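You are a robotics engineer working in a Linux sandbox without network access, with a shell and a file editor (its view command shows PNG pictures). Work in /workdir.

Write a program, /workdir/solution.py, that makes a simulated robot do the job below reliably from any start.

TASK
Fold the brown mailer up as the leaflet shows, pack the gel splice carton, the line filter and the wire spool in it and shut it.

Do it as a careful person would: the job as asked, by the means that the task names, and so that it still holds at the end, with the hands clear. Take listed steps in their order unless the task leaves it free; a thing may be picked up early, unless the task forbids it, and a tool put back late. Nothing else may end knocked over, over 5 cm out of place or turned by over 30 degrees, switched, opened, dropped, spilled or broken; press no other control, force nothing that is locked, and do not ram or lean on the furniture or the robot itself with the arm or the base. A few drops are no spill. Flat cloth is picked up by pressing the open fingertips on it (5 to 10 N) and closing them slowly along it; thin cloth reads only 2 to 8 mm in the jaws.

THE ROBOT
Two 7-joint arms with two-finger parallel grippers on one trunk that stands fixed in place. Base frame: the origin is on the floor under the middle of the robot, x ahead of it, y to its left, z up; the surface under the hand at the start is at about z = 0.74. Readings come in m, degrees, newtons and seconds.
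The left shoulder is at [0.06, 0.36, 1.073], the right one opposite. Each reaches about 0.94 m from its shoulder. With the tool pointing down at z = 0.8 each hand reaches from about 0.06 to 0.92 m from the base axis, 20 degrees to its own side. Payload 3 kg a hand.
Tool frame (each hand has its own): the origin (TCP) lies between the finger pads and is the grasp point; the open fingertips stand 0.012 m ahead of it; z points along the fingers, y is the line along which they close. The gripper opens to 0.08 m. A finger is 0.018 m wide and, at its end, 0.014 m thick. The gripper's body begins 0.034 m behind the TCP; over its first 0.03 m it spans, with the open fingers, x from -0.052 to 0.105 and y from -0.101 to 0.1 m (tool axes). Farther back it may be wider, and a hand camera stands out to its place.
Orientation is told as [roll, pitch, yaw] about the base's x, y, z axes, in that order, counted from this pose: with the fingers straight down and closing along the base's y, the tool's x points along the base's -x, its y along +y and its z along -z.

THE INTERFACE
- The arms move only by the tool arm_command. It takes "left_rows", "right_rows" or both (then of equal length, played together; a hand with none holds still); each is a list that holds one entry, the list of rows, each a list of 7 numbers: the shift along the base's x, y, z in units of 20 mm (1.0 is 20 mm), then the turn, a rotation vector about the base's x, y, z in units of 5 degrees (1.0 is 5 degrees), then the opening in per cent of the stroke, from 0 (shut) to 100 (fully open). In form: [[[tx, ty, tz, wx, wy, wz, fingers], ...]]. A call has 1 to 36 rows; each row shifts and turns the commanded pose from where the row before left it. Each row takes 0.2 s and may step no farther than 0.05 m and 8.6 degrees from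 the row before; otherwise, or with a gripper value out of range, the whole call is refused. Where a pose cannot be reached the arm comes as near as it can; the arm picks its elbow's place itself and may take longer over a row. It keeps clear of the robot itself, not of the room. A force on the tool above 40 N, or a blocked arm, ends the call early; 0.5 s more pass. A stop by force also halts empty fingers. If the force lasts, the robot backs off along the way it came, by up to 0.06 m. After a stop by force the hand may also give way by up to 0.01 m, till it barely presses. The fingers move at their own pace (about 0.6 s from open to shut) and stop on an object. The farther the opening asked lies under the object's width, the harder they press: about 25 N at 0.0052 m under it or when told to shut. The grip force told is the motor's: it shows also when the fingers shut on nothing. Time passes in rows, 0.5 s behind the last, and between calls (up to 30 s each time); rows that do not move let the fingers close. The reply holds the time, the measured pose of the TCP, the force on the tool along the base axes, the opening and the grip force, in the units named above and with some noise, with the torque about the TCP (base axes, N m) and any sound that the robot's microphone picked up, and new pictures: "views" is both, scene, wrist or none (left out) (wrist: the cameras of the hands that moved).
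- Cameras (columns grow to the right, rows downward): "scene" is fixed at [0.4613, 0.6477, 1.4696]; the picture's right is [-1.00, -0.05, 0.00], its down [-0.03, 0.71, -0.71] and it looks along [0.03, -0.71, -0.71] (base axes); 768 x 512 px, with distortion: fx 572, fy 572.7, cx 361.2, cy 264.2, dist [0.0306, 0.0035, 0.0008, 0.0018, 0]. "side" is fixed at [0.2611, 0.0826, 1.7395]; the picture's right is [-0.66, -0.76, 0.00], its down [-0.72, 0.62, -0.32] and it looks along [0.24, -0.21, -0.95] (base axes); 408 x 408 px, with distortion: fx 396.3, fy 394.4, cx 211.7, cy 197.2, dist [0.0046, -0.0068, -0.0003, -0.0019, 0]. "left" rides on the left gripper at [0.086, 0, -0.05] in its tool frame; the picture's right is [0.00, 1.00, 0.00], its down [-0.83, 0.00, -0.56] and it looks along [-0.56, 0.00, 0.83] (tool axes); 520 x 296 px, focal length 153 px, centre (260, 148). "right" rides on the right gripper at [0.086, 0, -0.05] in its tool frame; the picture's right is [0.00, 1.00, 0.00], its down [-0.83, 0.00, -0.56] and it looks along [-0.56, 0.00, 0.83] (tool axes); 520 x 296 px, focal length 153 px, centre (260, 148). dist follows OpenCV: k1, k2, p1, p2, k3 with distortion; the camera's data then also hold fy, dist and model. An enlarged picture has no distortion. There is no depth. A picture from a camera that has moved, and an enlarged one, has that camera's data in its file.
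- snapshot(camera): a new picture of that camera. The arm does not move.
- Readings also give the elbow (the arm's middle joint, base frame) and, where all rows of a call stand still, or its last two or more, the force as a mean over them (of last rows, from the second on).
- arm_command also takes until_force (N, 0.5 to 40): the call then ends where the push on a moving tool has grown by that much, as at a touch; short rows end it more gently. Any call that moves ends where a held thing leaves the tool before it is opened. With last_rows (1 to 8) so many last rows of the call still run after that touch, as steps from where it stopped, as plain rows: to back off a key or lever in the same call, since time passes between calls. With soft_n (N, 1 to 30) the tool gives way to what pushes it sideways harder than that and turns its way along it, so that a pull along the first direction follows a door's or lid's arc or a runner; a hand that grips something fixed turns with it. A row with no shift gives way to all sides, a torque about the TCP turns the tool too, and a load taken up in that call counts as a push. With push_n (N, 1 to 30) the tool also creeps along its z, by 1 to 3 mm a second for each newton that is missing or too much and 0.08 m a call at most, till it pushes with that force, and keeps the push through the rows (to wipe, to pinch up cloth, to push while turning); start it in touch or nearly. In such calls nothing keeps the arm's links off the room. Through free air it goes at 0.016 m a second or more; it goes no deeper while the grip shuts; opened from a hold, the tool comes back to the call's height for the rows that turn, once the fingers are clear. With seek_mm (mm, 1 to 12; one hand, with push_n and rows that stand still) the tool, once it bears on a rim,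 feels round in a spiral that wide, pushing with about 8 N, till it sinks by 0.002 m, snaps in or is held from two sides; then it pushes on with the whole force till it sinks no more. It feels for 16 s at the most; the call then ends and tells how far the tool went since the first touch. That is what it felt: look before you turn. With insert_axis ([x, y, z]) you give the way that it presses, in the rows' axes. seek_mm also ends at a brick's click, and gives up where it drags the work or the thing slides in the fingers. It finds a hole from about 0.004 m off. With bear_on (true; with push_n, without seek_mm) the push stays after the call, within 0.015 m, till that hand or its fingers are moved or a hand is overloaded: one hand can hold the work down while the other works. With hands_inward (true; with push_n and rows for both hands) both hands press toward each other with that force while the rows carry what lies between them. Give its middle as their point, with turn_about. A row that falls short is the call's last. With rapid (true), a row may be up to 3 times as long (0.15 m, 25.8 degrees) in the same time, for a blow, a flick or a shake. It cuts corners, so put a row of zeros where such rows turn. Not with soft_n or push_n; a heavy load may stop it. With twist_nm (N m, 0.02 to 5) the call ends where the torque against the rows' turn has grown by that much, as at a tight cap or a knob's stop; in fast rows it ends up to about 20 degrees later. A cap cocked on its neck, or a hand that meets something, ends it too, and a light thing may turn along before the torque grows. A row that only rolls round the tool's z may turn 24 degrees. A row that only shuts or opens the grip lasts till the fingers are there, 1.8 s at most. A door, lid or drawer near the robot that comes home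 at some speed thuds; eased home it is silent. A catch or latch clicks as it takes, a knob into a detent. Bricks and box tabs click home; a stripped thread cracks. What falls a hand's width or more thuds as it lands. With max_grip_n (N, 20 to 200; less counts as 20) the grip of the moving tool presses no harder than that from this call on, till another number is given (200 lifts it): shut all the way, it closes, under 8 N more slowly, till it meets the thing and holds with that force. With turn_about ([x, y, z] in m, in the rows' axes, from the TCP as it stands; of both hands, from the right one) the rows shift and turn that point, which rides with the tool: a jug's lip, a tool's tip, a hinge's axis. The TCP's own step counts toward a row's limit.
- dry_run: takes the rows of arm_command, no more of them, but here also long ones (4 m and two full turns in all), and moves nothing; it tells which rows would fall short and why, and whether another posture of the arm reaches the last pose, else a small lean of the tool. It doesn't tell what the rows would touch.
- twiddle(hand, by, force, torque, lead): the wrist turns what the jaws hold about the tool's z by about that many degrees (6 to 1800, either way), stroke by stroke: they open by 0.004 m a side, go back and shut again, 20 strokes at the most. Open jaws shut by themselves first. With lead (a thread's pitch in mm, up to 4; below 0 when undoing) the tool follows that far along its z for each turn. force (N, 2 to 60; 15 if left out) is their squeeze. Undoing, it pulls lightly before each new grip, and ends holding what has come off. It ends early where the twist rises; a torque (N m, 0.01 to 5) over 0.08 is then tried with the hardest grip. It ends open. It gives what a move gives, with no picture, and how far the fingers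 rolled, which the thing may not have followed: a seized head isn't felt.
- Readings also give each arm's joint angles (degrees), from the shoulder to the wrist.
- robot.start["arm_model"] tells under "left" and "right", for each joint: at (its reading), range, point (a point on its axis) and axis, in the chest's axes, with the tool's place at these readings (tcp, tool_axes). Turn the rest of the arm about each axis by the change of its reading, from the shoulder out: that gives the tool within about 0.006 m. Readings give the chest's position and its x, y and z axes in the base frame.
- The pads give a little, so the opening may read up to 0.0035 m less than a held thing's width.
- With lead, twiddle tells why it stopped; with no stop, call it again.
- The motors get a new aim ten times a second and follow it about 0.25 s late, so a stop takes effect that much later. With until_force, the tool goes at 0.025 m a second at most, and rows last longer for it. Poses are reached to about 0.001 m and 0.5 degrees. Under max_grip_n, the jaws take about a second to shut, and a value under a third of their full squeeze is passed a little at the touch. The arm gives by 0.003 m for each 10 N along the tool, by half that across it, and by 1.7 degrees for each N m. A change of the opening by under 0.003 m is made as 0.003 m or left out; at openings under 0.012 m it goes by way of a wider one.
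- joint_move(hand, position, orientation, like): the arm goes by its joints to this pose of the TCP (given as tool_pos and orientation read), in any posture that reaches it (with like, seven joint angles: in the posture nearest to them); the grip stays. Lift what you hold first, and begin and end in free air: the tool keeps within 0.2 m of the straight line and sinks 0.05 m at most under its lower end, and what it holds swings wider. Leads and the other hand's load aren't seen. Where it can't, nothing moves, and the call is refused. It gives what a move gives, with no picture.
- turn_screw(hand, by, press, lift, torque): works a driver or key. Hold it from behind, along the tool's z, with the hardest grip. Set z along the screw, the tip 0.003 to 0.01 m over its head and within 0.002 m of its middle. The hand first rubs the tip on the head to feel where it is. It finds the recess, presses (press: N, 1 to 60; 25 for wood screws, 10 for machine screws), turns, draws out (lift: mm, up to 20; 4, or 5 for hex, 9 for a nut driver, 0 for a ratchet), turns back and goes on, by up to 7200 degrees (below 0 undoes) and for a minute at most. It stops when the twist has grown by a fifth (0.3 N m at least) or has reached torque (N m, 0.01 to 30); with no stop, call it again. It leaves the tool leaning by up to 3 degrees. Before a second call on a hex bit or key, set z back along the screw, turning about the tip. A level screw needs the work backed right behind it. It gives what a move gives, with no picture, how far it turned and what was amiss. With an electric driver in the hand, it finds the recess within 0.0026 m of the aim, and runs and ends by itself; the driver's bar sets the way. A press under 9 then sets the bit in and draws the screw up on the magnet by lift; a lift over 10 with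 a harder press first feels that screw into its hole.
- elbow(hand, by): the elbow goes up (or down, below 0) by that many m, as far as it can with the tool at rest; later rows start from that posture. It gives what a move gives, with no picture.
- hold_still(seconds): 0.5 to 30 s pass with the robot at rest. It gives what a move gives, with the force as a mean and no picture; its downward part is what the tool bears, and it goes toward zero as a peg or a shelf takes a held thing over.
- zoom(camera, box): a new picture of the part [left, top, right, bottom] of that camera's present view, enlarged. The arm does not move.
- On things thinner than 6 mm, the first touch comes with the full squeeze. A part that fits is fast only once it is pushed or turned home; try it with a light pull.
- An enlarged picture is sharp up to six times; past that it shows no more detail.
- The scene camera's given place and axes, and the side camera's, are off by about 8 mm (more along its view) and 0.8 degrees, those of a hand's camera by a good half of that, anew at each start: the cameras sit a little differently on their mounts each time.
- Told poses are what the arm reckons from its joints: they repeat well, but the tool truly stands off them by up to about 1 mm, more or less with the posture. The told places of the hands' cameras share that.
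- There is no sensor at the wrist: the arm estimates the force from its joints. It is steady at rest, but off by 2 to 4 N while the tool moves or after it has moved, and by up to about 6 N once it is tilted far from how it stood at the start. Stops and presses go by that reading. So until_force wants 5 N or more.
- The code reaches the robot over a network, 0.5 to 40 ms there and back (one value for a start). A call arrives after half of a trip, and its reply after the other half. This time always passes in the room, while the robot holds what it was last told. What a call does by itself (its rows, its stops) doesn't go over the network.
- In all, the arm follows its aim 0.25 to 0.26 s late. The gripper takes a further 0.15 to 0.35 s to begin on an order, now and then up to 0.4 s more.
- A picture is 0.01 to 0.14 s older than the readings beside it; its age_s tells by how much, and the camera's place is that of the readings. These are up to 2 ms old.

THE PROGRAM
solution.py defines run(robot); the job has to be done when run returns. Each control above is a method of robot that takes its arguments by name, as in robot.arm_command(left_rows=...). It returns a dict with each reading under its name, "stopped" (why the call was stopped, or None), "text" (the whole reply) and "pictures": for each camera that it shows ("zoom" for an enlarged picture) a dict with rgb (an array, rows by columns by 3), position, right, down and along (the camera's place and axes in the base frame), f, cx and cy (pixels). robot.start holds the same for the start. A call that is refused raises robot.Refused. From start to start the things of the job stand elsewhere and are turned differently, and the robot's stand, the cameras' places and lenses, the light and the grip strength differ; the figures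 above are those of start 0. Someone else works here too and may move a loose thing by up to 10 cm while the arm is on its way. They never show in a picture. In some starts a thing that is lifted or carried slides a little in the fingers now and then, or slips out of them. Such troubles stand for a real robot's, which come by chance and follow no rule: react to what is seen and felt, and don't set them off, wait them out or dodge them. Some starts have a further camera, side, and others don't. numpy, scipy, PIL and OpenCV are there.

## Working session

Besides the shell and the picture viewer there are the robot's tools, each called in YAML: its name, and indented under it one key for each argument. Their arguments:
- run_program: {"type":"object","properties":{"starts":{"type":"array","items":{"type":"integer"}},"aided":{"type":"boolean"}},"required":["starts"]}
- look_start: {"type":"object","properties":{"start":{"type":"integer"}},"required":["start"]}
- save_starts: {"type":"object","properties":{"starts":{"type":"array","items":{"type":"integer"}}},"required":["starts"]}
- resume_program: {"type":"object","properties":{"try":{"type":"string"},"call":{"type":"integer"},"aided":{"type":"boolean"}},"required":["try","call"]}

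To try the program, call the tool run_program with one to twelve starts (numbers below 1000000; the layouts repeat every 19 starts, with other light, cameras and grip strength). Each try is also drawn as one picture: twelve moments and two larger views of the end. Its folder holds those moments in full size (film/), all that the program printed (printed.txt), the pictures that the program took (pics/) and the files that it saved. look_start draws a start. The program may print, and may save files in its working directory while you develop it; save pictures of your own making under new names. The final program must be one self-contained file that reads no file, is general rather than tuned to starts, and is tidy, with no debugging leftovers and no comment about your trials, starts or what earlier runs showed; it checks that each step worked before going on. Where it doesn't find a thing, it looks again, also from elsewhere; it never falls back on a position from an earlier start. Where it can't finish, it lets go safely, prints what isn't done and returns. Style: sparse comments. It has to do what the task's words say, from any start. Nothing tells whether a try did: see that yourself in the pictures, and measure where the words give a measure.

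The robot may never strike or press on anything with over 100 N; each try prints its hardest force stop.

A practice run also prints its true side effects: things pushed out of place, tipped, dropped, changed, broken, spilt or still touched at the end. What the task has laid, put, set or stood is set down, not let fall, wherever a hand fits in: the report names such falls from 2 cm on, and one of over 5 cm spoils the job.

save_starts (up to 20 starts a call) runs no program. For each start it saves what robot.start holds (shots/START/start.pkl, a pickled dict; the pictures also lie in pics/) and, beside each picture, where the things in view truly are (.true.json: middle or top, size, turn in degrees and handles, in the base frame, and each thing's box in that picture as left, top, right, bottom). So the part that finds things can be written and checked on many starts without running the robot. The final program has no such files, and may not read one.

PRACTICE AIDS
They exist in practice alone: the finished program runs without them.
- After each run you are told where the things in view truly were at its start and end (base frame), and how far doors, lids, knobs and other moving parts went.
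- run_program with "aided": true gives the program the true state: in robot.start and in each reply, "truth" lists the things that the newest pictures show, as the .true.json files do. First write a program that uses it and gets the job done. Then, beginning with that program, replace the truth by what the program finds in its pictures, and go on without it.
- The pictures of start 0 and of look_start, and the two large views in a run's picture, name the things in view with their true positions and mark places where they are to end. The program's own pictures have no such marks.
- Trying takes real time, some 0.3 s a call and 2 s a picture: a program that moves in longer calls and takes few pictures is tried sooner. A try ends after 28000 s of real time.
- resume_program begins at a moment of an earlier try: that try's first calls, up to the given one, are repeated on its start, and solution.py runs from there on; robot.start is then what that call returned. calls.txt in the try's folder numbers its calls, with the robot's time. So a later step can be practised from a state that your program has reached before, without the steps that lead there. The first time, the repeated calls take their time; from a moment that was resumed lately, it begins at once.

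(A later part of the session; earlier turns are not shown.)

```bash
cd /workdir; cat src/e_fold.py src/f_job.py dev/hook.py
```

```text
def front_wall(angle):
    """Directions up along the front wall and toward its inner face."""
    return blend(-Y, Z, angle), blend(Z, Y, angle)


FRONT_HINGE = np.array([0, -51.5, 1.5])
BACK_HINGE = np.array([0, 51.5, 1.5])
SIDE_HINGE = np.array([88.3, 0, 1.5])
LID_HINGE = np.array([0, 53.0, 68.4])


class Folder(Placer):
    """The single moves of the job."""

    def withdraw(self, hand, by):
        """Draws the hand back along its fingers and takes it to its own side."""
        out, rest = backed(self.arms.aim[hand], by), self.rest(hand)
        self.arms.go(hand, out, step=25)
        self.arms.travel({hand: [Pose((out.p + rest.p) / 2 * [1, 1, 0] + rest.p * Z, out.R), rest]})

    def pinch(self, hand, grasp, what):
        arms = self.arms
        arms.travel({hand: [shifted(backed(grasp, 50), 60 * Z), backed(grasp, 50)]})
        arms.go(hand, grasp, step=15)
        self.close_on(hand, what)

    def close_on(self, hand, what):
        self.arms.grip(hand, 0)
        if not 1.5 < self.arms.width(hand) < 5:
            raise Trouble('the %s is not in the fingers' % what)

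    def let_go(self, hand, gap):
        self.arms.grip(hand, gap)
        self.withdraw(hand, 50)

    def raise_front_wall(self):
        """One hand pins the base; the other scoops the overhanging wall up and bends it well over."""
        arms, box = self.arms, self.box
        hold = box.tips((-45, 22, 11), blend(Z, Y, 26), Y, 24)

        def finger(y, z, lean):
            up, camera = blend(Z, -Y, lean), blend(-Y, -Z, lean)
            return box.tips(np.array([55, y, z]) + 9 * camera, up, camera, 0)

        def behind(angle, r=57, lean=30):
            along, inward = front_wall(angle)
            return finger(*(FRONT_HINGE + r * along - 1.5 * inward)[1:], lean)

        self.use('left')
        arms.travel({'left': [shifted(hold, 120 * box.axes[:, 0] * -1 + 150 * Z), shifted(hold, 60 * Z)]})
        arms.travel({'right': [finger(-140, 100, 15)]})
        arms.move({'left': [hold], 'right': [finger(-132, 20, 15)]}, step=15)
        arms.press('left', 26)
        arms.go('right', finger(-130, -14, 15), finger(-118, -14, 15), step=8)
        arms.go('right', finger(-114.5, -7, 15), finger(-113, 0, 16), behind(10, 61, 20), behind(20, 59, 25), step=4)
        arms.go('right', *[behind(a) for a in steps(20, 130, 8)], *[behind(a) for a in steps(130, 148, 2)])
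        arms.wait(10)
        arms.go('right', *[behind(a) for a in steps(148, 70, 8)])
        arms.go('left', backed(arms.aim['left'], 40), step=15)
        self.withdraw('right', 40)
        self.withdraw('left', 60)

    def on_front_wall(self, box, hand, angle, lean=30, gap=None):
        along, _ = front_wall(angle)
        return box.side(hand).pose(FRONT_HINGE + 50 * X + 58 * along, blend(along, X, lean), X, gap)

    def take_front_wall(self, hand, lean=30):
        self.pinch(hand, self.on_front_wall(self.box, hand, self.folds['front'], lean, 36), 'front wall')

    def slide_to_work(self, hand):
        frame = self.table.frame
        work = Frame(frame.point((self.goal.real, self.depth, 0)), frame.axes)
        self.arms.go(hand, self.on_front_wall(work, hand, self.folds['front']), step=6, swing=2)
        self.box = work

    def tilted(self, hand, angle, pivot=88.3):
        """The mailer's frame with that hand's side lifted."""
        s = SIDE[hand]
        return self.box.turned(np.array([-s * pivot, 0, 0]), -s * angle * Y)

    def fold_back_ear(self, hand):
        """The holder tilts the blank so that a finger gets under the ear."""
        arms, box, holder = self.arms, self.box.side(hand), OTHER[hand]
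        pivot = 88 if self.folds.get(holder + ' back ear') else 127

        def hold(tilt):
            return self.on_front_wall(self.tilted(hand, tilt, pivot), holder, 88)

        def finger(x, z, lean, tilt=0):
            up, camera = blend(Z, X, lean), blend(X, -Z, lean)
            return box.tips(box.local(self.tilted(hand, tilt, pivot).side(hand).point((x, 86, z))) + 9 * camera, up, camera, 0)

        def behind(angle, reach, lean, tilt=0):
            return finger(85 + reach * cos(angle) + 1.5 * sin(angle), 1.5 + reach * sin(angle) - 1.5 * cos(angle), lean, tilt)

        arms.travel({hand: [finger(150, 130, 20)]})
        arms.go(holder, hold(0), *[hold(t) for t in steps(0, 11, 3)], step=6, swing=3)
        arms.go(hand, finger(146, 20, 20, 11), finger(146, -16, 20, 11), finger(133, -16, 20, 11), step=12)
        lift = [finger(128, -8, 20, 9), finger(125, 0, 20, 7), behind(12, 39, 20, 5), behind(24, 37, 20, 2), behind(36, 36, 20)]
        arms.move({hand: lift, holder: [hold(t) for t in (9, 7, 5, 2, 0)]}, step=5)
        arms.go(hand, *[behind(a, 36, max(0, 20 - (a - 36) / 4)) for a in steps(36, 154, 8)])
        arms.wait(5)
        arms.go(hand, *[behind(a, 36, 0) for a in steps(154, 70, 12)])
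        arms.go(hand, backed(arms.aim[hand], 60))

    def fold_front_ear(self, hand):
        arms, wall = self.arms, 83
        along, inward = front_wall(wall)

        def behind(angle, r=42):
            ear, face = blend(X, inward, angle), blend(-inward, X, angle)
            clear = 1.5 + 9 * abs(face @ X) + 14 * abs(face @ inward)
            return self.box.side(hand).tips(FRONT_HINGE + 85 * X + r * along + 32 * ear + clear * face, along, X, 0)

        arms.go(OTHER[hand], self.on_front_wall(self.box, OTHER[hand], wall), step=4)
        arms.travel({hand: [behind(-20, 110)]})
        arms.go(hand, behind(-20), step=20)
        arms.go(hand, *[behind(a) for a in steps(-20, 162, 10)])
        arms.wait(5)
        arms.go(hand, *[behind(a) for a in steps(162, 70, 14)], behind(70, 110))

    def on_lid_corner(self, box, hand, wall, lid, gap=None):
        along = blend(Y, Z, wall + lid)
        corner = BACK_HINGE + 66.9 * blend(Y, Z, wall) + 89 * along + 72 * X
        return box.side(hand).pose(corner, blend(along, X, 55), X, gap)

    def raise_back_wall(self):
        """The right hand tilts the blank by its front wall; the left takes the lid's corner and stands it up."""
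        arms = self.arms

        def front(tilt):
            return self.on_front_wall(self.tilted('left', tilt), 'right', 86, lean=0)

        def lid(tilt, wall, gap=None):
            return self.on_lid_corner(self.tilted('left', tilt), 'left', wall, -4 * wall / 89, gap)

        grasp = lid(35, 0, 80)
        arms.travel({'left': [shifted(backed(grasp, 50), 60 * Z)]})
        arms.go('right', *[front(t) for t in steps(0, 35, 4)], step=8, swing=4)
        arms.go('left', backed(grasp, 50), step=25)
        arms.go('left', grasp, step=15)
        self.close_on('left', 'lid')
        way = [(35 * (1 - t), 46 * t) for t in steps(0, 1, 0.1)] + [(0, w) for w in steps(46, 89, 4)]
        arms.move({'right': [front(t) for t, _ in way], 'left': [lid(*state) for state in way]}, step=12, swing=5)
        arms.bear_down('left', 15)
        self.let_go('right', 36)

    def take_lid_corner(self, hand):
        self.pinch(hand, self.on_lid_corner(self.box, hand, self.folds['back'], self.folds.get('lid', 0), 50), 'lid')

    def roll_side(self, hand, lean):
        """Rolls the side over the ears, clamps it and pushes its tab home, the holder leaning the lid forward."""
        arms, box, holder = self.arms, self.box.side(hand), OTHER[hand]
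        held = arms.aim[holder]

        def hold(tilt):
            lifted = self.tilted(hand, tilt)
            return Pose(lifted.point(self.box.local(held.p)), lifted.axes @ self.box.axes.T @ held.R)

        def tips(x, z, roll, gap=0):
            return box.tips((x, -5, z), blend(Z, X, roll), -Y, gap)

        def astride(outer, inner, roll, reach, gap=None):
            """One finger bears on the inner wall, reach from its hinge; the angles are from the table."""
            hinge = SIDE_HINGE + 66.9 * blend(X, Z, outer) + 6.9 * blend(X, Z, (outer + inner) / 2)
            across, face = blend(X, -Z, roll), blend(X, Z, inner - 90)
            pad = hinge + reach * blend(X, Z, inner) + 1.5 * face + 14 * across * (across @ face > 0)
            if gap is None:
                outside = blend(X, Z, outer - 90)
                top = SIDE_HINGE + 68.4 * blend(X, Z, outer) + 1.5 * outside
                gap = max((outside @ (top - pad)) / (outside @ across), (top - pad) @ across)
            return tips(*(pad + gap / 2 * across)[::2], roll, gap)

        arms.travel({hand: [tips(262, 110, 20)]})
        arms.go(holder, hold(3), hold(6), step=5, swing=2)
        arms.go(hand, tips(258, 14, 20), step=20)
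        arms.go(hand, tips(238, 14, 20), step=8)
        arms.move({hand: [tips(232, 26, 22), tips(226, 38, 24)], holder: [hold(3), hold(0)]}, step=5)
        arms.go(hand, tips(210, 60, 26), astride(25, 75, 30, 54, 0), step=12)
        for state in ((45, 100, 40, 54, 40), (53, 120, 45, 54, 70), (60, 140, 52, 54), (70, 160, 50, 52), (80, 178, 44, 50),
                      (86, 195, 35, 48), (88, 212, 26, 46), (90, 228, 14, 43), (90, 236, -2, 41), (90, 242, -18, 40),
                      (90, 256, -18, 35), (90, 270, -18, 31), (90, 270, -9, 31)):
            arms.insist(hand, astride(*state), STILL, STILL, step=10, swing=4)
        arms.insist(hand, tips(84.5, 38, 0, 9.5), *[STILL] * 5, step=10)
        if lean:
            arms.go(holder, shifted(arms.aim[holder], -lean * self.box.axes[:, 1]), step=2)
        arms.go(hand, *[STILL] * 12, push_n=28, bear_on=True)
        self.let_go(holder, 50)
        arms.grip(hand, 32)
        arms.go(hand, tips(84.5, 100, 0, 32), step=20)
        self.withdraw(hand, 20)

    def put_in(self, part, hold, x, floor):
        """Carries the held part low to the mailer's side, lifts it over the wall and lowers it as far as the hand fits."""
        arms, box, hand = self.arms, self.box, hold.hand
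        aside, level = SIDE[hand] * 280, max(-20, box.local(arms.aim[hand].p)[1])
        x_axis = self.places[part].axes @ hold.R[:, 0]
        shift = (self.places[part].axes @ hold.p) @ x_axis

        def tips(x, y, z):
            return box.tips((x, y, z), Z, -Y)

        y = -8 - np.clip(shift, -8, 8)
        arms.go(hand, shifted(arms.aim[hand], 12 * Z), shifted(arms.aim[hand], 28 * Z), step=12)
        for way in ([tips(aside, level, 36), tips(aside, -20, 36)], [tips(aside * 0.8, -20, 90), tips(x, -20, 90)]):
            if not self.still_held(hand):
                break
            arms.travel({hand: way})
        if self.still_held(hand):
            arms.go(hand, tips(x, y, 88), tips(x, y, 40), step=20)
            arms.go(hand, tips(x, y, max(25.5, floor + 8.5)), step=4, until_force=8)
            arms.grip(hand, part.width + 7)
            arms.go(hand, tips(x, y, 60), tips(x, -20, 95), step=20)
        arms.travel({hand: [tips(aside, -20, max(120, box.local(arms.aim[hand].p)[2])), self.rest(hand)]})

    def on_tuck(self, hand, lid=0, tuck=0, gap=None):
        along = blend(Z, -Y, lid + tuck)
        at = LID_HINGE + 99.6 * blend(Z, -Y, lid) + 42 * along + 60 * X
        return self.box.side(hand).pose(at, blend(along, X, 65), X, gap)

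    def fold_wings_and_tuck(self, hand):
        """The other hand holds the lid by the tuck flap, and bends that along with the second wing."""
        arms, holder = self.arms, OTHER[hand]

        def pad(x, ahead, gap=44):
            return self.box.side(hand).tips(LID_HINGE + [x, gap / 2 - ahead, 55], blend(Z, X, 72), X, gap)

        self.pinch(holder, self.on_tuck(holder, -1, 0, 50), 'tuck flap')
        arms.bear_down(holder, 8)
        arms.travel({hand: [shifted(pad(170, -30), 60 * Z), pad(170, -30)]})
        arms.go(hand, pad(122, -28), step=20)
        arms.go(hand, *[pad(80 + 44 * cos(a), 44 * sin(a) - 12) for a in steps(0, 90, 10)], step=10)
        arms.go(hand, pad(64, 30, 38), pad(52, 26, 30), step=8)
        arms.go(hand, pad(50, 18, 21), STILL, pad(50, 11.5, 14), STILL, STILL)
        arms.wait(5)
        if self.folds.get(holder + ' wing'):
            arms.go(holder, *[self.on_tuck(holder, 0, t) for t in steps(0, 88, 6)])
            arms.wait(3)
            arms.go(holder, *[self.on_tuck(holder, 0, t) for t in steps(88, 55, 6)])
        arms.go(hand, pad(52, 26, 34), STILL, pad(80, 32), pad(130, 32), step=12)
        self.withdraw(hand, 20)
        self.let_go(holder, 50)

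    def steady(self, hand):
        at = self.box.side(hand).tips((90.5, -12, 76), blend(Z, X, 42), X, 50)
        self.arms.travel({hand: [shifted(at, 50 * Z + 30 * SIDE[hand] * self.box.axes[:, 0])]})
        self.arms.go(hand, at, step=15)
        self.arms.go(hand, shifted(at, -14 * Z), step=1.5, until_force=6)
        self.arms.bear_down(hand, 18)

    def shut_lid(self, hand):
        arms, box, hinge = self.arms, self.box.side(hand), LID_HINGE - 1.5 * Y

        def astride(lid, tuck, gap=58):
            """The front fingertip bears on the tuck flap, the rear one on the lid."""
            along = blend(Z, -Y, lid)
            front = hinge + 99.6 * along + 38 * blend(Z, -Y, lid + tuck) + 1.5 * blend(Y, Z, lid + tuck)
            root = hinge + 1.5 * blend(Y, Z, lid) - front
            rear = front + root - along * (root @ along + np.sqrt(gap ** 2 - root @ root + (root @ along) ** 2))
            return box.tips((front + rear) / 2, np.cross(X, rear - front), X, gap)

        def on_lid(lid, lean, gap=78):
            touch = hinge + 46 * blend(Z, -Y, lid) + 1.5 * blend(Y, Z, lid)
            return box.tips(touch - gap / 2 * blend(Y, -Z, lean), blend(Z, Y, lean), X, gap)

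        self.steady(OTHER[hand])
        first = astride(0, 46)
        arms.travel({hand: [shifted(backed(first, 40), 40 * Z), backed(first, 40)]})
        states = ((0, 46), (10, 55), (20, 65), (30, 75), (38, 85), (43, 98), (46, 110), (53, 111), (60, 111), (64, 109))
        arms.go(hand, *[astride(*state) for state in states], step=5, swing=3)
        for state in ((67, 6, 70), (73, 10), (80, 12), (87, 12)):
            arms.insist(hand, on_lid(*state), step=6, swing=4)
        arms.go(hand, shifted(arms.aim[hand], -12 * Z), step=1.5, until_force=8)
        arms.bear_down(hand, 12)
        arms.wait(10)
        arms.go(hand, backed(arms.aim[hand], 80), step=10)
        self.withdraw(hand, 10)
        self.withdraw(OTHER[hand], 40)


class Job(Folder):
    """The steps of the job, each checked before the next."""

    def front(self):
        self.place_blank()
        self.raise_front_wall()
        return not self.locate('left', made={'front': 84})

    def ears(self, hand):
        holder = OTHER[hand]
        self.take_front_wall(holder)
        self.slide_to_work(holder)
        self.locate(hand)
        if not self.folds.get(hand + ' back ear'):
            self.fold_back_ear(hand)
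        if not self.folds.get(hand + ' front ear'):
            self.fold_front_ear(hand)
        self.withdraw(hand, 20)
        self.let_go(holder, 36)
        return not self.locate(hand, made={hand + ' back ear': 91, hand + ' front ear': 91})

    def back(self):
        self.use('right')
        self.take_front_wall('right', lean=0)
        self.locate('left')
        self.raise_back_wall()
        return not self.locate('right', made={'back': 81})

    def side(self, hand):
        first = not self.folds.get(OTHER[hand] + ' outer')
        if not first:
            self.use(OTHER[hand])
            self.take_lid_corner(OTHER[hand])
            self.locate(hand)
            self.arms.bear_down(OTHER[hand], 12)
        clicks = self.arms.clicks
        self.roll_side(hand, 14 if first else 0)
        undone = self.locate(hand, made={hand + ' outer': 90, hand + ' top': 90, hand + ' inner': 90, 'back': 88})
        return self.arms.clicks > clicks and not undone

    def pack(self, part, x, floor):
        hold = self.take(part)
        self.put_in(part, hold, x, floor)
        view = self.look(hold.hand, self.box.side(hold.hand).point((-100, 0, 40)), 90)
        self.report(view, Fit(self.box, self.folds, 0), [])
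        del self.places[part]
        return True

    def wing(self, hand):
        self.use(OTHER[hand])
        self.locate(OTHER[hand])
        made = {hand + ' wing': 96, **({'tuck': 47} if self.folds.get(OTHER[hand] + ' wing') else {})}
        self.fold_wings_and_tuck(hand)
        return not self.locate(hand, made=made)

    def shut(self):
        self.use('right')
        self.shut_lid('left')
        return not self.locate('left', made={'lid': 90, 'tuck': 90})

    def steps(self):
        return [('raise the front wall', self.front), ('fold in the right ears', self.ears, 'right'),
                ('fold in the left ears', self.ears, 'left'), ('raise the back wall', self.back),
                ('lock the right side', self.side, 'right'), ('lock the left side', self.side, 'left'),
                ('pack the carton', self.pack, CARTON, 22, 3), ('pack the filter', self.pack, FILTER, -26, 3),
                ('pack the spool', self.pack, SPOOL, 22, 20),
                ('fold in the right wing', self.wing, 'right'), ('fold in the left wing', self.wing, 'left'), ('shut the lid', self.shut)]


import pickle, traceback
np.set_printoptions(precision=1, suppress=True, linewidth=200, legacy='1.25')
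def things(r): return {t['name'].replace('brown mailer ', ''): t for t in r.get('truth') or []}
NAMES = {'front': 'front wall', 'back': 'back wall', 'lid': 'lid', 'tuck': 'tuck flap'}
for h in HANDS: NAMES.update({h + ' front ear': h + ' front ear', h + ' back ear': h + ' back ear', h + ' wing': h + ' lid wing', h + ' outer': h + ' outer wall', h + ' top': h + ' wall top', h + ' inner': h + ' inner wall'})
def short(n): return ''.join(w[0] for w in n.split()).upper() if ' ' in n else n
class Spy:
    def __init__(s, r): s.r = r; s.start = r.start; s.Refused = r.Refused; s.n = 0; s.T = {}
    def __getattr__(s, k):
        def f(**kw):
            out = getattr(s.r, k)(**kw); s.n += 1
            if k == 'zoom': s.T = things(out); s.pic = out['pictures']['zoom']
            if out.get('stopped') and 'grown' not in out['stopped'] and 'touch' not in out['stopped']: LOG.append(f"   ! {s.n} {out['stopped'][:90]}")
            for l in out['text'].split('\n'):
                if 'heard' in l: LOG.append(f'   ! {s.n} {l[:80]}')
            return out
        return f
LOG = []
def log(*a): LOG.append(' '.join(map(str, a))); open('log.txt', 'w').write('\n'.join(LOG))
class Dev(Job):
    def report(s, view, fit, undone):
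        T = s.robot.T; m = T.get('brown mailer'); e = ''
        if m: e = 'err %s %.1f' % (-fit.box.local(np.array(m['centre']) * 1000)[:2], wrap(fit.box.yaw - m['yaw']))
        f = ' '.join('%s=%.0f' % (short(n), a) + ('/%.0f' % T[NAMES[n]]['now'] if 'now' in T.get(NAMES[n], {}) else '') for n, a in fit.folds.items() if a and a != 90)
        log('  %d seen' % s.robot.n, s.table.frame.local(fit.box.origin)[:2], '%.1f a%.2f m%d' % (wrap(fit.box.yaw - s.table.frame.yaw), fit.agree, view.misfit(fit.box, fit.folds)), e, f, undone or '')
        pickle.dump((s.robot.pic, view.mount, view.clear, fit.box.origin, fit.box.axes, fit.folds, T), open('v%03d.pkl' % s.robot.n, 'wb'))
    def push(s, p): log('  push', p.hand, np.round(p.finger[0]), np.round(p.poses[-1][0]), round(np.degrees(p.poses[-1][1]))); super().push(p)
    def park(s, p, b): a = s.table.frame.local(s.places[p].origin); super().park(p, b); log('  park', p.name, a[:2], s.table.frame.local(s.places[p].origin)[:2])
    def spot(s, p, views, near=None):
        ok = super().spot(p, views, near); t = s.robot.T.get(p.name)
        log('  %d spot' % s.robot.n, p.name, ok and (s.places[p].origin[:2], s.places[p].q), t and ok and (s.places[p].origin - np.array(t['centre']) * 1000)[:2]); return ok
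    def dump(s, name):
        s.arms.wait(0.5); log('##', s.robot.n, name, 't%.0f' % s.arms.last['time_s'])
        state = {k: v for k, v in s.__dict__.items() if k not in ('robot', 'arms')}
        open('state%03d.txt' % s.robot.n, 'w').write(repr(pack_state((state, s.arms.aim, s.arms.clicks, s.robot.n))))
def pack_state(x):
    if isinstance(x, Part): return ('P', PARTS.index(x))
    if isinstance(x, (Frame, Eye)): return ('O', type(x).__name__, pack_state(x.__dict__))
    if isinstance(x, tuple): return ('T', type(x).__name__, [pack_state(v) for v in x])
    if isinstance(x, dict): return ('D', [(pack_state(k), pack_state(v)) for k, v in x.items()])
    if isinstance(x, np.ndarray): return ('A', x.tolist())
    return ('V', x.item() if isinstance(x, np.generic) else x)
def load_state(x):
    k = x[0]
    if k == 'P': return PARTS[x[1]]
    if k == 'O': o = object.__new__(globals()[x[1]]); o.__dict__.update(load_state(x[2])); return o
    if k == 'T': v = [load_state(i) for i in x[2]]; return tuple(v) if x[1] == 'tuple' else globals()[x[1]](*v)
    if k == 'D': return {load_state(a): load_state(b) for a, b in x[1]}
    return np.array(x[1]) if k == 'A' else x[1]
def run(robot):
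    j = Dev(Spy(robot))
    try:
        if STATE:
            d, j.arms.aim, j.arms.clicks, j.robot.n = load_state(STATE); j.__dict__.update(d); j.arms.unsure = set()
        else:
            j.set_up(); log('table', j.table[1:], j.table.frame.origin[0].round(1), j.goal, j.depth, [e.mount for e in j.eyes.values()]); j.dump('-> 0')
        for i, (name, step, *args) in list(enumerate(j.steps()))[FIRST:LAST + 1]:
            if not step(*args): raise Trouble('failed: ' + name)
            j.dump(f'{name} -> {i + 1}')
        log('DONE')
    except Exception as e:
        log('TROUBLE', j.robot.n, repr(e), [f'{f.name}:{f.lineno}' for f in traceback.extract_tb(e.__traceback__)][1:])
    print(LOG[-1])
```

run_program:
  starts: [4,2]
  aided: true

```text
start 4: the program ran to its end; ended at 311 s after 170 calls; force stops 0; side effects: none; picture: runs/053_start4/film.png
truly, at the start (base frame, m): brown mailer middle [0.464, 0.012, 0.741], turned -88.0 degrees; gel splice carton middle [0.421, -0.313, 0.748], turned -17.0 degrees; brown mailer inside top [0.468, 0.012, 0.743], turned -88.0 degrees; line filter middle [0.62, -0.296, 0.749], turned -141.0 degrees; wire spool middle [0.692, 0.205, 0.748], turned -13.0 degrees; brown mailer left lid wing middle [0.629, 0.118, 0.741], turned to 0.0 degrees (shut 90.0, open 0.0); brown mailer left back ear middle [0.544, 0.122, 0.741], turned to 0.0 degrees (shut 90.0, open 0.0); brown mailer right inner wall middle [0.469, -0.183, 0.741], turned to -0.0 degrees (shut 90.0, open 0.0); brown mailer left inner wall middle [0.458, 0.207, 0.741], turned to -0.0 degrees (shut 90.0, open 0.0); brown mailer left wall top middle [0.459, 0.171, 0.741], turned to -0.0 degrees (shut 90.0, open 0.0); brown mailer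 lid middle [0.632, 0.017, 0.741], turned to -0.0 degrees (shut 90.0, open 0.0); leaflet middle [0.918, 0.078, 0.873], turned -87.0 degrees; brown mailer left outer wall middle [0.46, 0.134, 0.741], turned to -0.0 degrees (shut 90.0, open 0.0); brown mailer tuck flap middle [0.712, 0.019, 0.741], turned to -0.0 degrees (shut 90.0, open 0.0); brown mailer right wall top middle [0.468, -0.147, 0.741], turned to -0.0 degrees (shut 90.0, open 0.0); splice tray middle [0.685, 0.475, 0.745], turned -1.0 degrees
truly, at the end (base frame, m): brown mailer middle [0.35, -0.083, 0.778], turned -77.0 degrees; gel splice carton middle [0.517, -0.367, 0.748], turned 0.0 degrees; brown mailer inside top [0.353, -0.083, 0.776], turned -77.0 degrees; line filter middle [0.62, -0.296, 0.749], turned -141.0 degrees; wire spool middle [0.692, 0.205, 0.748], turned -13.0 degrees; brown mailer right inner wall middle [0.421, -0.169, 0.828], turned to 66.9 degrees (shut 90.0, open 0.0); brown mailer front wall middle [0.334, -0.087, 0.84], turned to 83.7 degrees (shut 90.0, open 0.0); brown mailer right front ear middle [0.37, -0.166, 0.825], turned to 88.8 degrees (shut 90.0, open 0.0); brown mailer right wall top middle [0.418, -0.201, 0.817], turned to 41.4 degrees (shut 90.0, open 0.0); brown mailer left front ear middle [0.332, -0.001, 0.826], turned to 91.8 degrees (shut 90.0, open 0.0); brown mailer right outer wall middle [0.393, -0.186, 0.796], turned to 51.3 degrees (shut 90.0, open 0.0); brown mailer right back ear middle [0.436, -0.155, 0.764], turned to 79.8 degrees (shut 90.0, open 0.0); brown mailer left inner wall middle [0.308, 0.107, 0.781], turned to 0.9 degrees (shut 90.0, open 0.0); brown mailer lid middle [0.499, -0.049, 0.742], turned to -0.6 degrees (shut 90.0, open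 0.0); brown mailer right lid wing middle [0.522, -0.147, 0.746], turned to 9.9 degrees (shut 90.0, open 0.0); brown mailer back wall middle [0.418, -0.067, 0.742], turned to 45.3 degrees (shut 90.0, open 0.0)
truly, parts that move: brown mailer left lid wing turns from 90 (shut) to 0 (open) degrees: 0 at the start, 0 to 1.3 on the way, 0.6 at the end; brown mailer left back ear turns from 90 (shut) to 0 (open) degrees: 0 at the start, 0 to 155.2 on the way, 89.8 at the end; brown mailer right inner wall turns from 90 (shut) to 0 (open) degrees: -0 at the start, -0 to 117 on the way, 66.9 at the end; brown mailer left inner wall turns from 90 (shut) to 0 (open) degrees: -0 at the start, -0 to 1.3 on the way, 0.9 at the end; brown mailer left wall top turns from 90 (shut) to 0 (open) degrees: -0 at the start, -0 to 5.4 on the way, 0.9 at the end; brown mailer lid turns from 90 (shut) to 0 (open) degrees: -0 at the start, -0.7 to 7.2 on the way, -0.6 at the end; brown mailer left outer wall turns from 90 (shut) to 0 (open) degrees: -0 at the start, -0 to 6.2 on the way, 0.9 at the end; brown mailer tuck flap turns from 90 (shut) to 0 (open) degrees: -0 at the start, -0 to -0 on the way, -0 at the end
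TROUBLE 170 Trouble('the mailer does not look as it should') ['side:1285', 'locate:694']

start 2: the program ran to its end; ended at 416 s after 216 calls; force stops 0; side effects: mailer front is still touched; picture: runs/053_start2/film.png
truly, at the start (base frame, m): brown mailer middle [0.677, -0.007, 0.741], turned 77.0 degrees; gel splice carton middle [0.495, -0.335, 0.748], turned -173.0 degrees; brown mailer inside top [0.673, -0.006, 0.743], turned 77.0 degrees; line filter middle [0.489, -0.259, 0.749], turned 50.0 degrees; wire spool middle [0.593, 0.19, 0.748], turned 37.0 degrees; brown mailer left inner wall middle [0.634, -0.197, 0.741], turned to -0.0 degrees (shut 90.0, open 0.0); brown mailer left wall top middle [0.642, -0.162, 0.741], turned to -0.0 degrees (shut 90.0, open 0.0); brown mailer left outer wall middle [0.65, -0.126, 0.741], turned to -0.0 degrees (shut 90.0, open 0.0); brown mailer right lid wing middle [0.535, 0.129, 0.741], turned to 0.0 degrees (shut 90.0, open 0.0); brown mailer left back ear middle [0.572, -0.094, 0.741], turned to 0.0 degrees (shut 90.0, open 0.0); brown mailer left front ear middle [0.735, -0.13, 0.741], turned to -0.0 degrees (shut 90.0, open 0.0); brown mailer right back ear middle [0.619, 0.116, 0.741], turned to 0.0 degrees (shut 90.0, open 0.0); brown mailer tuck flap middle [0.435, 0.047, 0.741], turned to -0.0 degrees (shut 90.0, open 0.0); brown mailer lid middle [0.513, 0.03, 0.741], turned to -0.0 degrees (shut 90.0, open 0.0); brown mailer left lid wing middle [0.491, -0.069, 0.741], turned to 0.0 degrees (shut 90.0, open 0.0); brown mailer back wall middle [0.594, 0.012, 0.741], turned to -0.0 degrees (shut 90.0, open 0.0)
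truly, at the end (base frame, m): brown mailer middle [0.493, -0.025, 0.797], turned -89.0 degrees; gel splice carton middle [0.648, -0.367, 0.748], turned 180.0 degrees; brown mailer inside top [0.497, -0.026, 0.798], turned -89.0 degrees; line filter middle [0.768, -0.326, 0.749], turned 0.0 degrees; wire spool middle [0.745, 0.312, 0.748], turned 36.0 degrees; brown mailer right front ear middle [0.463, -0.109, 0.772], turned to 95.2 degrees (shut 90.0, open 0.0); brown mailer front wall middle [0.439, -0.041, 0.819], turned to 91.8 degrees (shut 90.0, open 0.0); brown mailer left lid wing middle [0.659, 0.047, 0.874], turned to 1.2 degrees (shut 90.0, open 0.0); brown mailer right outer wall middle [0.492, -0.131, 0.746], turned to 35.1 degrees (shut 90.0, open 0.0); brown mailer right wall top middle [0.49, -0.168, 0.747], turned to 0.4 degrees (shut 90.0, open 0.0); brown mailer tuck flap middle [0.739, -0.041, 0.824], turned to -0.0 degrees (shut 90.0, open 0.0); brown mailer left front ear middle [0.461, 0.028, 0.868], turned to 92.2 degrees (shut 90.0, open 0.0); brown mailer right inner wall middle [0.488, -0.203, 0.747], turned to 0.2 degrees (shut 90.0, open 0.0); brown mailer lid middle [0.66, -0.036, 0.815], turned to 0.1 degrees (shut 90.0, open 0.0); brown mailer right back ear middle [0.574, -0.112, 0.775], turned to 90.4 degrees (shut 90.0, open 0.0); brown mailer back wall middle [0.578, -0.03, 0.806], turned to 1.3 degrees (shut 90.0, open 0.0)
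truly, parts that move: brown mailer left inner wall turns from 90 (shut) to 0 (open) degrees: -0 at the start, -0 to 1.2 on the way, 1.1 at the end; brown mailer left wall top turns from 90 (shut) to 0 (open) degrees: -0 at the start, -0 to 2.6 on the way, 1.1 at the end; brown mailer left outer wall turns from 90 (shut) to 0 (open) degrees: -0 at the start, -0 to 5.6 on the way, 0.4 at the end; brown mailer right lid wing turns from 90 (shut) to 0 (open) degrees: 0 at the start, 0 to 1.3 on the way, 1.3 at the end; brown mailer left back ear turns from 90 (shut) to 0 (open) degrees: 0 at the start, 0 to 154.5 on the way, 90.5 at the end; brown mailer left front ear turns from 90 (shut) to 0 (open) degrees: -0 at the start, -19.5 to 157.9 on the way, 92.2 at the end; brown mailer right back ear turns from 90 (shut) to 0 (open) degrees: 0 at the start, 0 to 155.7 on the way, 90.4 at the end; brown mailer tuck flap turns from 90 (shut) to 0 (open) degrees: -0 at the start, -0 to -0 on the way, -0 at the end
TROUBLE 216 Trouble('a pose is out of reach: left hand out of reach, approached as far as the arm can: row 3 (row 3: the arm is stretched; short by 0.018 m and 5.0 degrees)') ['back:1273', 'raise_back_wall:1107', 'go:174', 'move:167']
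```

```bash
cd /workdir; dev/lg 53 4; dev/lg 53 2
```

```text
runs/053_start4
  13 spot gel splice carton (array([ 423. , -309.9]), (0.79, 0.94)) [2.  3.1]
  13 spot line filter (array([ 620.5, -295.7]), (0.71, 0.9)) [0.5 0.3]
  13 spot wire spool (array([691.5, 205.6]), (0.92, 0.93)) [-0.5  0.6]
table (-332, 412) 336.5 (5+103j) 103.5156296842174 [array([ 5.7,  4.9, -2.9, -0.9, -0.3, -0.2]), array([ 3. , -0.1, -8.2,  0.2,  0.2, -0.6])]
## 14 -> 0 t22
  16 spot gel splice carton (array([ 422. , -313.4]), (0.74, 0.96)) [ 1.  -0.4]
  28 spot gel splice carton (array([ 518.5, -367.7]), (0.8, 0.97)) [ 1.5 -0.7]
  park gel splice carton [310.4  84.6] [368.7 179.7]
  31 seen [-12.3 126.1] 1.6 a0.98 m51 err [-1.1 -1.4] -0.1  
  push left (-50+422j) (-9+107j) 1
  38 seen [ -9.9 105.6] 1.0 a0.86 m213 err [-0.5  0. ] 0.4  
   ! 42 stopped in row 5 (left hand): the force on the tool changed by as much as was asked; the c
  56 seen [ -8.  107.5] 1.9 a0.93 m805 err [ 0.4 -0.1] 0.2 front=85/84 
## 57 raise the front wall -> 1 t107
  63 seen [  4.6 103.8] 0.0 a0.98 m355 err [-0.1  1.3] 0.4 front=85/85 
  84 seen [  3.5 104.8] 0.2 a0.97 m480 err [-0.1  1.3] 0.5 front=83/83 RBE=91/89 RFE=91/94 
## 85 fold in the right ears -> 2 t161
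  91 seen [  4.6 102.4] 0.6 a0.98 m595 err [-1. -0.] -0.1 front=83/83 RBE=89/89 RFE=91/94 
  112 seen [  3.1 100. ] 0.8 a0.88 m737 err [-1.6 -1.5] 0.2 front=86/83 RBE=90 RFE=93/94 LBE=91/90 LFE=92/92 
## 113 fold in the left ears -> 3 t216
  119 seen [ 5.8 99.6] 1.3 a0.97 m428 err [1.2 1.1] 0.6 front=86/86 RBE=89/89 RFE=93/94 LBE=92/90 LFE=92/92 
  133 seen [ 4.9 93. ] 1.5 a0.70 m754 err [-1.6 -0.4] -0.2 front=85/84 RBE=89/88 RFE=93 LBE=92/90 LFE=93/92 back=80/80 lid=5/6 
## 134 raise the back wall -> 4 t253
  166 seen [113.2  30.2] -26.6 a0.08 m13326 err [19.3 28.8] -39.2 front=85/84 RBE=89/80 RFE=93/89 LBE=92/90 LFE=93/92 back=83/45 lid=6/-1 ['back']
  168 seen [130.   35.6] 42.6 a0.20 m5726 err [ 49.8 -15.2] 29.9 front=88/84 RBE=89/80 RFE=93/89 LBE=92/90 LFE=93/92 back=89/45 lid=5 
  170 seen [95.8 94.8] -31.5 a0.20 m11921 err [-31.9  76.4] -44.1 front=84/84 RBE=89/80 RFE=93/89 LBE=92 LFE=92/92 back=86/45 lid=3/-1 
TROUBLE 170 Trouble('the mailer does not look as it should') ['side:1285', 'locate:694']
runs/053_start2
  13 spot gel splice carton (array([ 496.4, -336.8]), (0.59, 1.04)) [ 1.4 -1.8]
  13 spot line filter (array([ 490.6, -258.5]), (0.71, 0.9)) [1.6 0.5]
  13 spot wire spool (array([594.4, 190. ]), (0.9, 0.95)) [ 1.4 -0. ]
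table (-332, 412) 387.4 (5+103j) 103.0 [array([ 3. ,  1.2,  1.6, -0.1, -0.1, -0.3]), array([ 2.2, -0.7, -4.7,  0.2, -0.2, -0.5])]
## 14 -> 0 t21
  16 spot gel splice carton (array([ 495.4, -336.5]), (0.72, 1.0)) [ 0.4 -1.5]
  28 spot gel splice carton (array([ 648.8, -368.1]), (0.75, 1.0)) [ 0.8 -1.1]
  park gel splice carton [337.1 107.9] [369.  260.2]
  30 seen [  8.5 291.3] 167.3 a0.98 m21 err [-0.1 -1.8] 0.5  
  32 spot line filter (array([ 489.6, -259.5]), (0.83, 0.79)) [ 0.6 -0.5]
  44 spot line filter (array([ 769.5, -326.8]), (0.9, 0.84)) [ 1.5 -0.8]
  park line filter [258.9 102.4] [328. 381.]
  46 seen [  8.3 291.2] 167.3 a0.99 m27 err [ 0.  -1.7] 0.5  
  49 spot wire spool (array([593.4, 190. ]), (0.76, 1.02)) [ 0.4 -0. ]
  61 spot wire spool (array([744.4, 313.9]), (0.77, 1.02)) [-0.6  1.9]
  park wire spool [-189.3  207.6] [-312.8  358. ]
  64 seen [  8.  291.5] 167.3 a0.98 m24 err [ 0.4 -1.8] 0.5  
  push right (218+313j) (14+205j) 124
  72 seen [ -6.7 212.8] 127.8 a0.98 m9 err [ 1.3 -1.8] 0.0  
  push left (-186+327j) (46+202j) 103
  81 seen [ 42.8 204.3] 102.3 a0.99 m113 err [-0.2 -0.1] -0.5  
  push left (-174+62j) (34+242j) 57
  90 seen [ 54.8 243.7] 59.7 a0.96 m69 err [0.2 0.1] -0.1  
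  push right (202+338j) (-17+158j) 24
  99 seen [-23.5 183. ] 30.2 a0.99 m52 err [1.5 0.7] 0.4  
  push right (114+345j) (-29+120j) -4
  108 seen [-42.8 122. ] -3.6 a0.98 m45 err [0.7 2.2] 0.6  
  push left (-193+213j) (15+106j) -4
  116 seen [ 11.9 107.4] -5.8 a0.98 m122 err [-0.5 -0.2] -0.6  
  push right (131+339j) (6+105j) 0
  124 seen [  6.3 107.6] 0.3 a0.97 m118 err [0.9 2. ] 0.5  
  push right (206+173j) (5+106j) -1
  131 seen [  5.4 105.9] -0.6 a0.97 m140 err [1.1 1.3] 0.6  
   ! 136 stopped in row 6 (left hand): the force on the tool changed by as much as was asked; the c
  150 seen [  5.6 106.3] 0.0 a0.91 m1178 err [0.2 0.7] 0.2 front=86/85 
## 151 raise the front wall -> 1 t286
  157 seen [  5.1 104.3] -0.1 a0.93 m168 err [0.8 1.7] 0.1 front=86/86 
  178 seen [  4.7 105.6] -0.1 a0.96 m315 err [-0.7  2. ] 0.1 front=83/83 RBE=91/91 RFE=92/96 
## 179 fold in the right ears -> 2 t342
  185 seen [  5.  104.4] -0.4 a0.95 m1100 err [-0.3  0.8] -0.2 front=83/83 RBE=91/91 RFE=92/96 
  206 seen [  5.4 105.9] -0.4 a0.98 m1083 err [0.1 1.3] -0.3 front=84/83 RBE=92 RFE=93/96 LBE=91/90 LFE=92/92 
## 207 fold in the left ears -> 3 t399
  213 seen [  5.4 106.7] -0.3 a0.98 m1013 err [0.  1.1] -0.1 front=84/83 RBE=92/91 RFE=93/96 LBE=92/90 LFE=92/92 
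TROUBLE 216 Trouble('a pose is out of reach: left hand out of reach, approached as far as the arm can: row 3 (row 3: the arm is stretched; short by 0.018 m and 5.0 degrees)') ['back:1273', 'raise_back_wall:1107', 'go:174', 'move:167']
```

View /workdir/runs/053_start4/film.png

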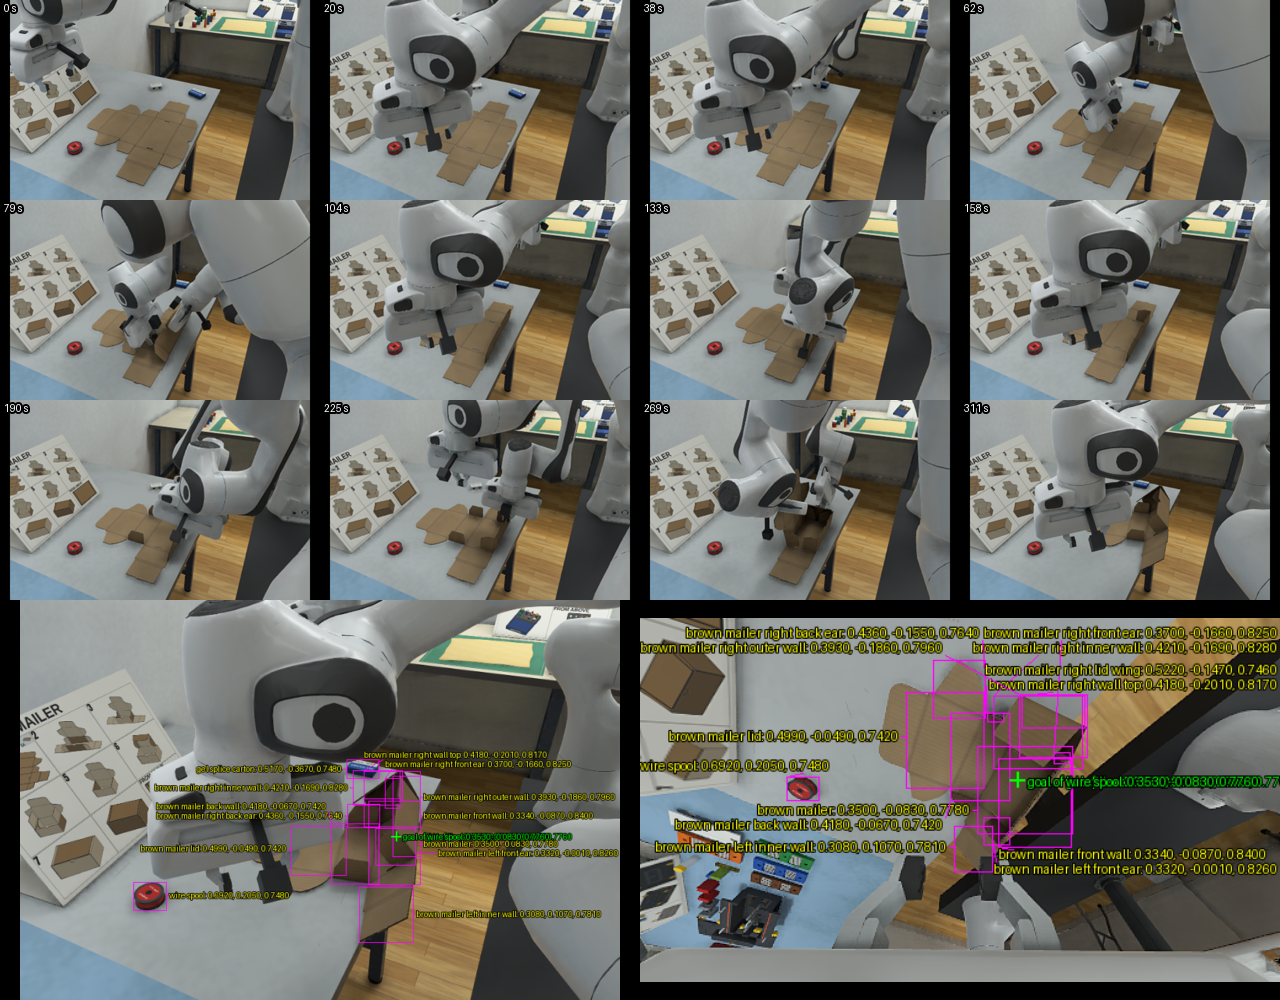

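```bash
cd /workdir; ls runs/053_start4 runs/053_start4/film; sed -n 120,170p runs/053_start4/calls.txt | cut -c1-220
```

```text
runs/053_start4:
calls.txt
film
film.png
log.txt
pics
printed.txt
solution.py
state014.txt
state057.txt
state085.txt
state113.txt
state134.txt
v031.pkl
v038.pkl
v056.pkl
v063.pkl
v084.pkl
v091.pkl
v112.pkl
v119.pkl
v133.pkl
v166.pkl
v168.pkl
v170.pkl

runs/053_start4/film:
00_0s.png
01_20s.png
02_38s.png
03_62s.png
04_79s.png
05_104s.png
06_133s.png
07_158s.png
08_190s.png
09_225s.png
10_269s.png
11_311s.png
120 227.8 s arm_command
121 230.1 s arm_command
122 231.2 s arm_command
123 232.5 s arm_command
124 234.4 s arm_command
125 241.1 s arm_command
126 242.2 s arm_command
127 243.4 s arm_command
128 244.5 s arm_command
129 246.0 s arm_command
130 246.9 s arm_command
131 249.6 s arm_command
132 251.4 s arm_command
133 251.4 s zoom
134 252.7 s hold_still
135 255.7 s arm_command
136 257.0 s arm_command
137 258.5 s arm_command
138 259.6 s arm_command
139 261.3 s arm_command
140 263.0 s arm_command
141 264.5 s arm_command
142 266.1 s arm_command
143 267.8 s arm_command
144 269.3 s arm_command
145 270.6 s arm_command
146 272.1 s arm_command
147 273.6 s arm_command
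148 275.1 s arm_command
149 276.9 s arm_command
150 278.6 s arm_command
151 279.7 s arm_command
152 281.6 s arm_command
153 283.1 s arm_command
154 285.0 s arm_command
155 286.9 s arm_command
156 289.8 s arm_command
157 292.0 s arm_command
158 293.1 s arm_command
159 296.0 s arm_command
160 297.5 s arm_command
161 299.0 s arm_command
162 299.7 s arm_command
163 300.8 s hold_still
164 303.3 s arm_command
165 305.2 s arm_command
166 305.2 s zoom
167 307.4 s arm_command
168 307.4 s zoom
169 310.6 s arm_command
170 310.6 s zoom
```

```bash
cd /workdir; ls dev; grep -n "def roll_side" -A60 dev/main.py dev/aid.py | head -120
```

```text
aid.py
e1.py
e10.py
e11.py
e12.py
e13.py
e14.py
e2.py
e3.py
e4.py
e5.py
e6.py
e7.py
e8.py
e9.py
geo.py
hook.py
layouts.py
lg
lib0.py
main.py
marks
mk
names.py
s1.py
s2.py
s3.py
sheet.py
t1.py
t2.py
t3.py
t4.py
t5.py
t6.py
topview.py
v.py
v1.py
```

```bash
cd /workdir; cat dev/main.py | head -80; ls runs | tail -25; ls dev/marks; ls runs/04[0-5]*/; cat runs/053_start4/printed.txt | head
```

```text
def place(j,a):
    b=j.box; hold=b.tips((0,20,11),Z,-Y,80)
    a.travel({'left':[shifted(hold,100*Z)],'right':[j.rest('right')]}); a.go('left',hold,step=15); a.press('left',10)
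    a.go('left',shifted(a.aim['left'],-24*b.axes[:,1]),step=4,push_n=12); a.go('left',backed(a.aim['left'],100))
def front(j,a): j.raise_front_wall()
def ears_r(j,a):
    j.take_front_wall('left'); j.locate()
    j.fold_back_ear('right',127); j.fold_front_ear('right'); j.withdraw('right',20); j.let_go('left')
def ears_l(j,a):
    j.take_front_wall('right'); j.locate()
    j.fold_back_ear('left',88); j.fold_front_ear('left'); j.withdraw('left',20)
def back(j,a):
    a.grip('right',30); a.go('right',j.on_front_wall(j.box,'right',83,lean=0),step=10); a.grip('right',0); j.locate()
    j.raise_back_wall()
def roll_r(j,a):
    j.roll_side('right',14)
    if not a.clicks: raise Trouble('no click')
    j.withdraw('right',20)
def roll_l(j,a): j.take_lid_corner('right',87); j.locate(); j.bear_down('right',12); j.roll_side('left',0); j.withdraw('left',20)
def pack(j,a):
    for name,x,floor in (('gel splice carton',22,3),('line filter',-26,3),('wire spool',22,20)):
        t=things(j.robot.snapshot(camera='scene')).get(name) or things(j.robot.snapshot(camera='left')).get(name) or things(j.robot.snapshot(camera='right'))[name]
        it=Item(np.array(t['centre'][:2])*1000,t['yaw'] if name!='wire spool' else 0,t['size'][1]*1000,t['size'][2]*1000)
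        h='left' if it.at[1]>0 else 'right'
        if j.__dict__.get('lasthand',h)!=h: a.travel({j.lasthand:[j.rest(j.lasthand)]})
        j.pack_item(h,it,x,floor); j.lasthand=h
    a.travel({h:[j.rest(h)]})
    print({n:(j.box.local(np.array(t['centre'])*1000),t['yaw'],t['tilt']) for n,t in j.truth().items() if n in('gel splice carton','line filter','wire spool')})
def wing_r(j,a):
    j.take_tuck('left'); j.bear_down('left',8); out=j.fold_wing('right'); a.go('right',*out,step=12); j.show('free','right'); j.withdraw('right',20); j.let_go('left',50)
def wing_l(j,a):
    j.take_tuck('right'); j.bear_down('right',8); out=j.fold_wing('left'); j.fold_tuck('right'); a.go('left',*out,step=12); j.show('free','left'); j.withdraw('left',20); j.let_go('right',50); j.show('end')
def shut(j,a):
    j.steady('right'); j.shut_lid('left')
    a.go('left',shifted(a.aim['left'],-12*Z),step=1.5,until_force=8); j.show('touch','left'); j.bear_down('left',12); a.wait(10); a.go('left',backed(a.aim['left'],80),step=10); j.show('free','left'); j.withdraw('left',10); j.withdraw('right',40); a.wait(20); j.show('end')
STAGES=[place,front,ears_r,ears_l,back,roll_r,roll_l,pack,wing_r,wing_l,shut]
030_start1
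031_start4
032_start4
033_start4
034_start4
035_start4
036_start4
037_start4
038_start4
039_start4
040_start4
041_start4
042_start4
043_start4
044_start4
045_start4
046_start16
046_start2
047_start12
048_start12
049_start12
050_start12
052_start2
053_start2
053_start4
dev/marks
runs/040_start4/:
calls.txt
film
film.png
pics
printed.txt
solution.py

runs/041_start4/:
calls.txt
film
film.png
pics
printed.txt
solution.py

runs/042_start4/:
calls.txt
film
film.png
pics
printed.txt
solution.py

runs/043_start4/:
calls.txt
film
film.png
pics
printed.txt
solution.py

runs/044_start4/:
calls.txt
film
film.png
pics
printed.txt
solution.py

runs/045_start4/:
calls.txt
film
film.png
pics
printed.txt
solution.py
TROUBLE 170 Trouble('the mailer does not look as it should') ['side:1285', 'locate:694']
```

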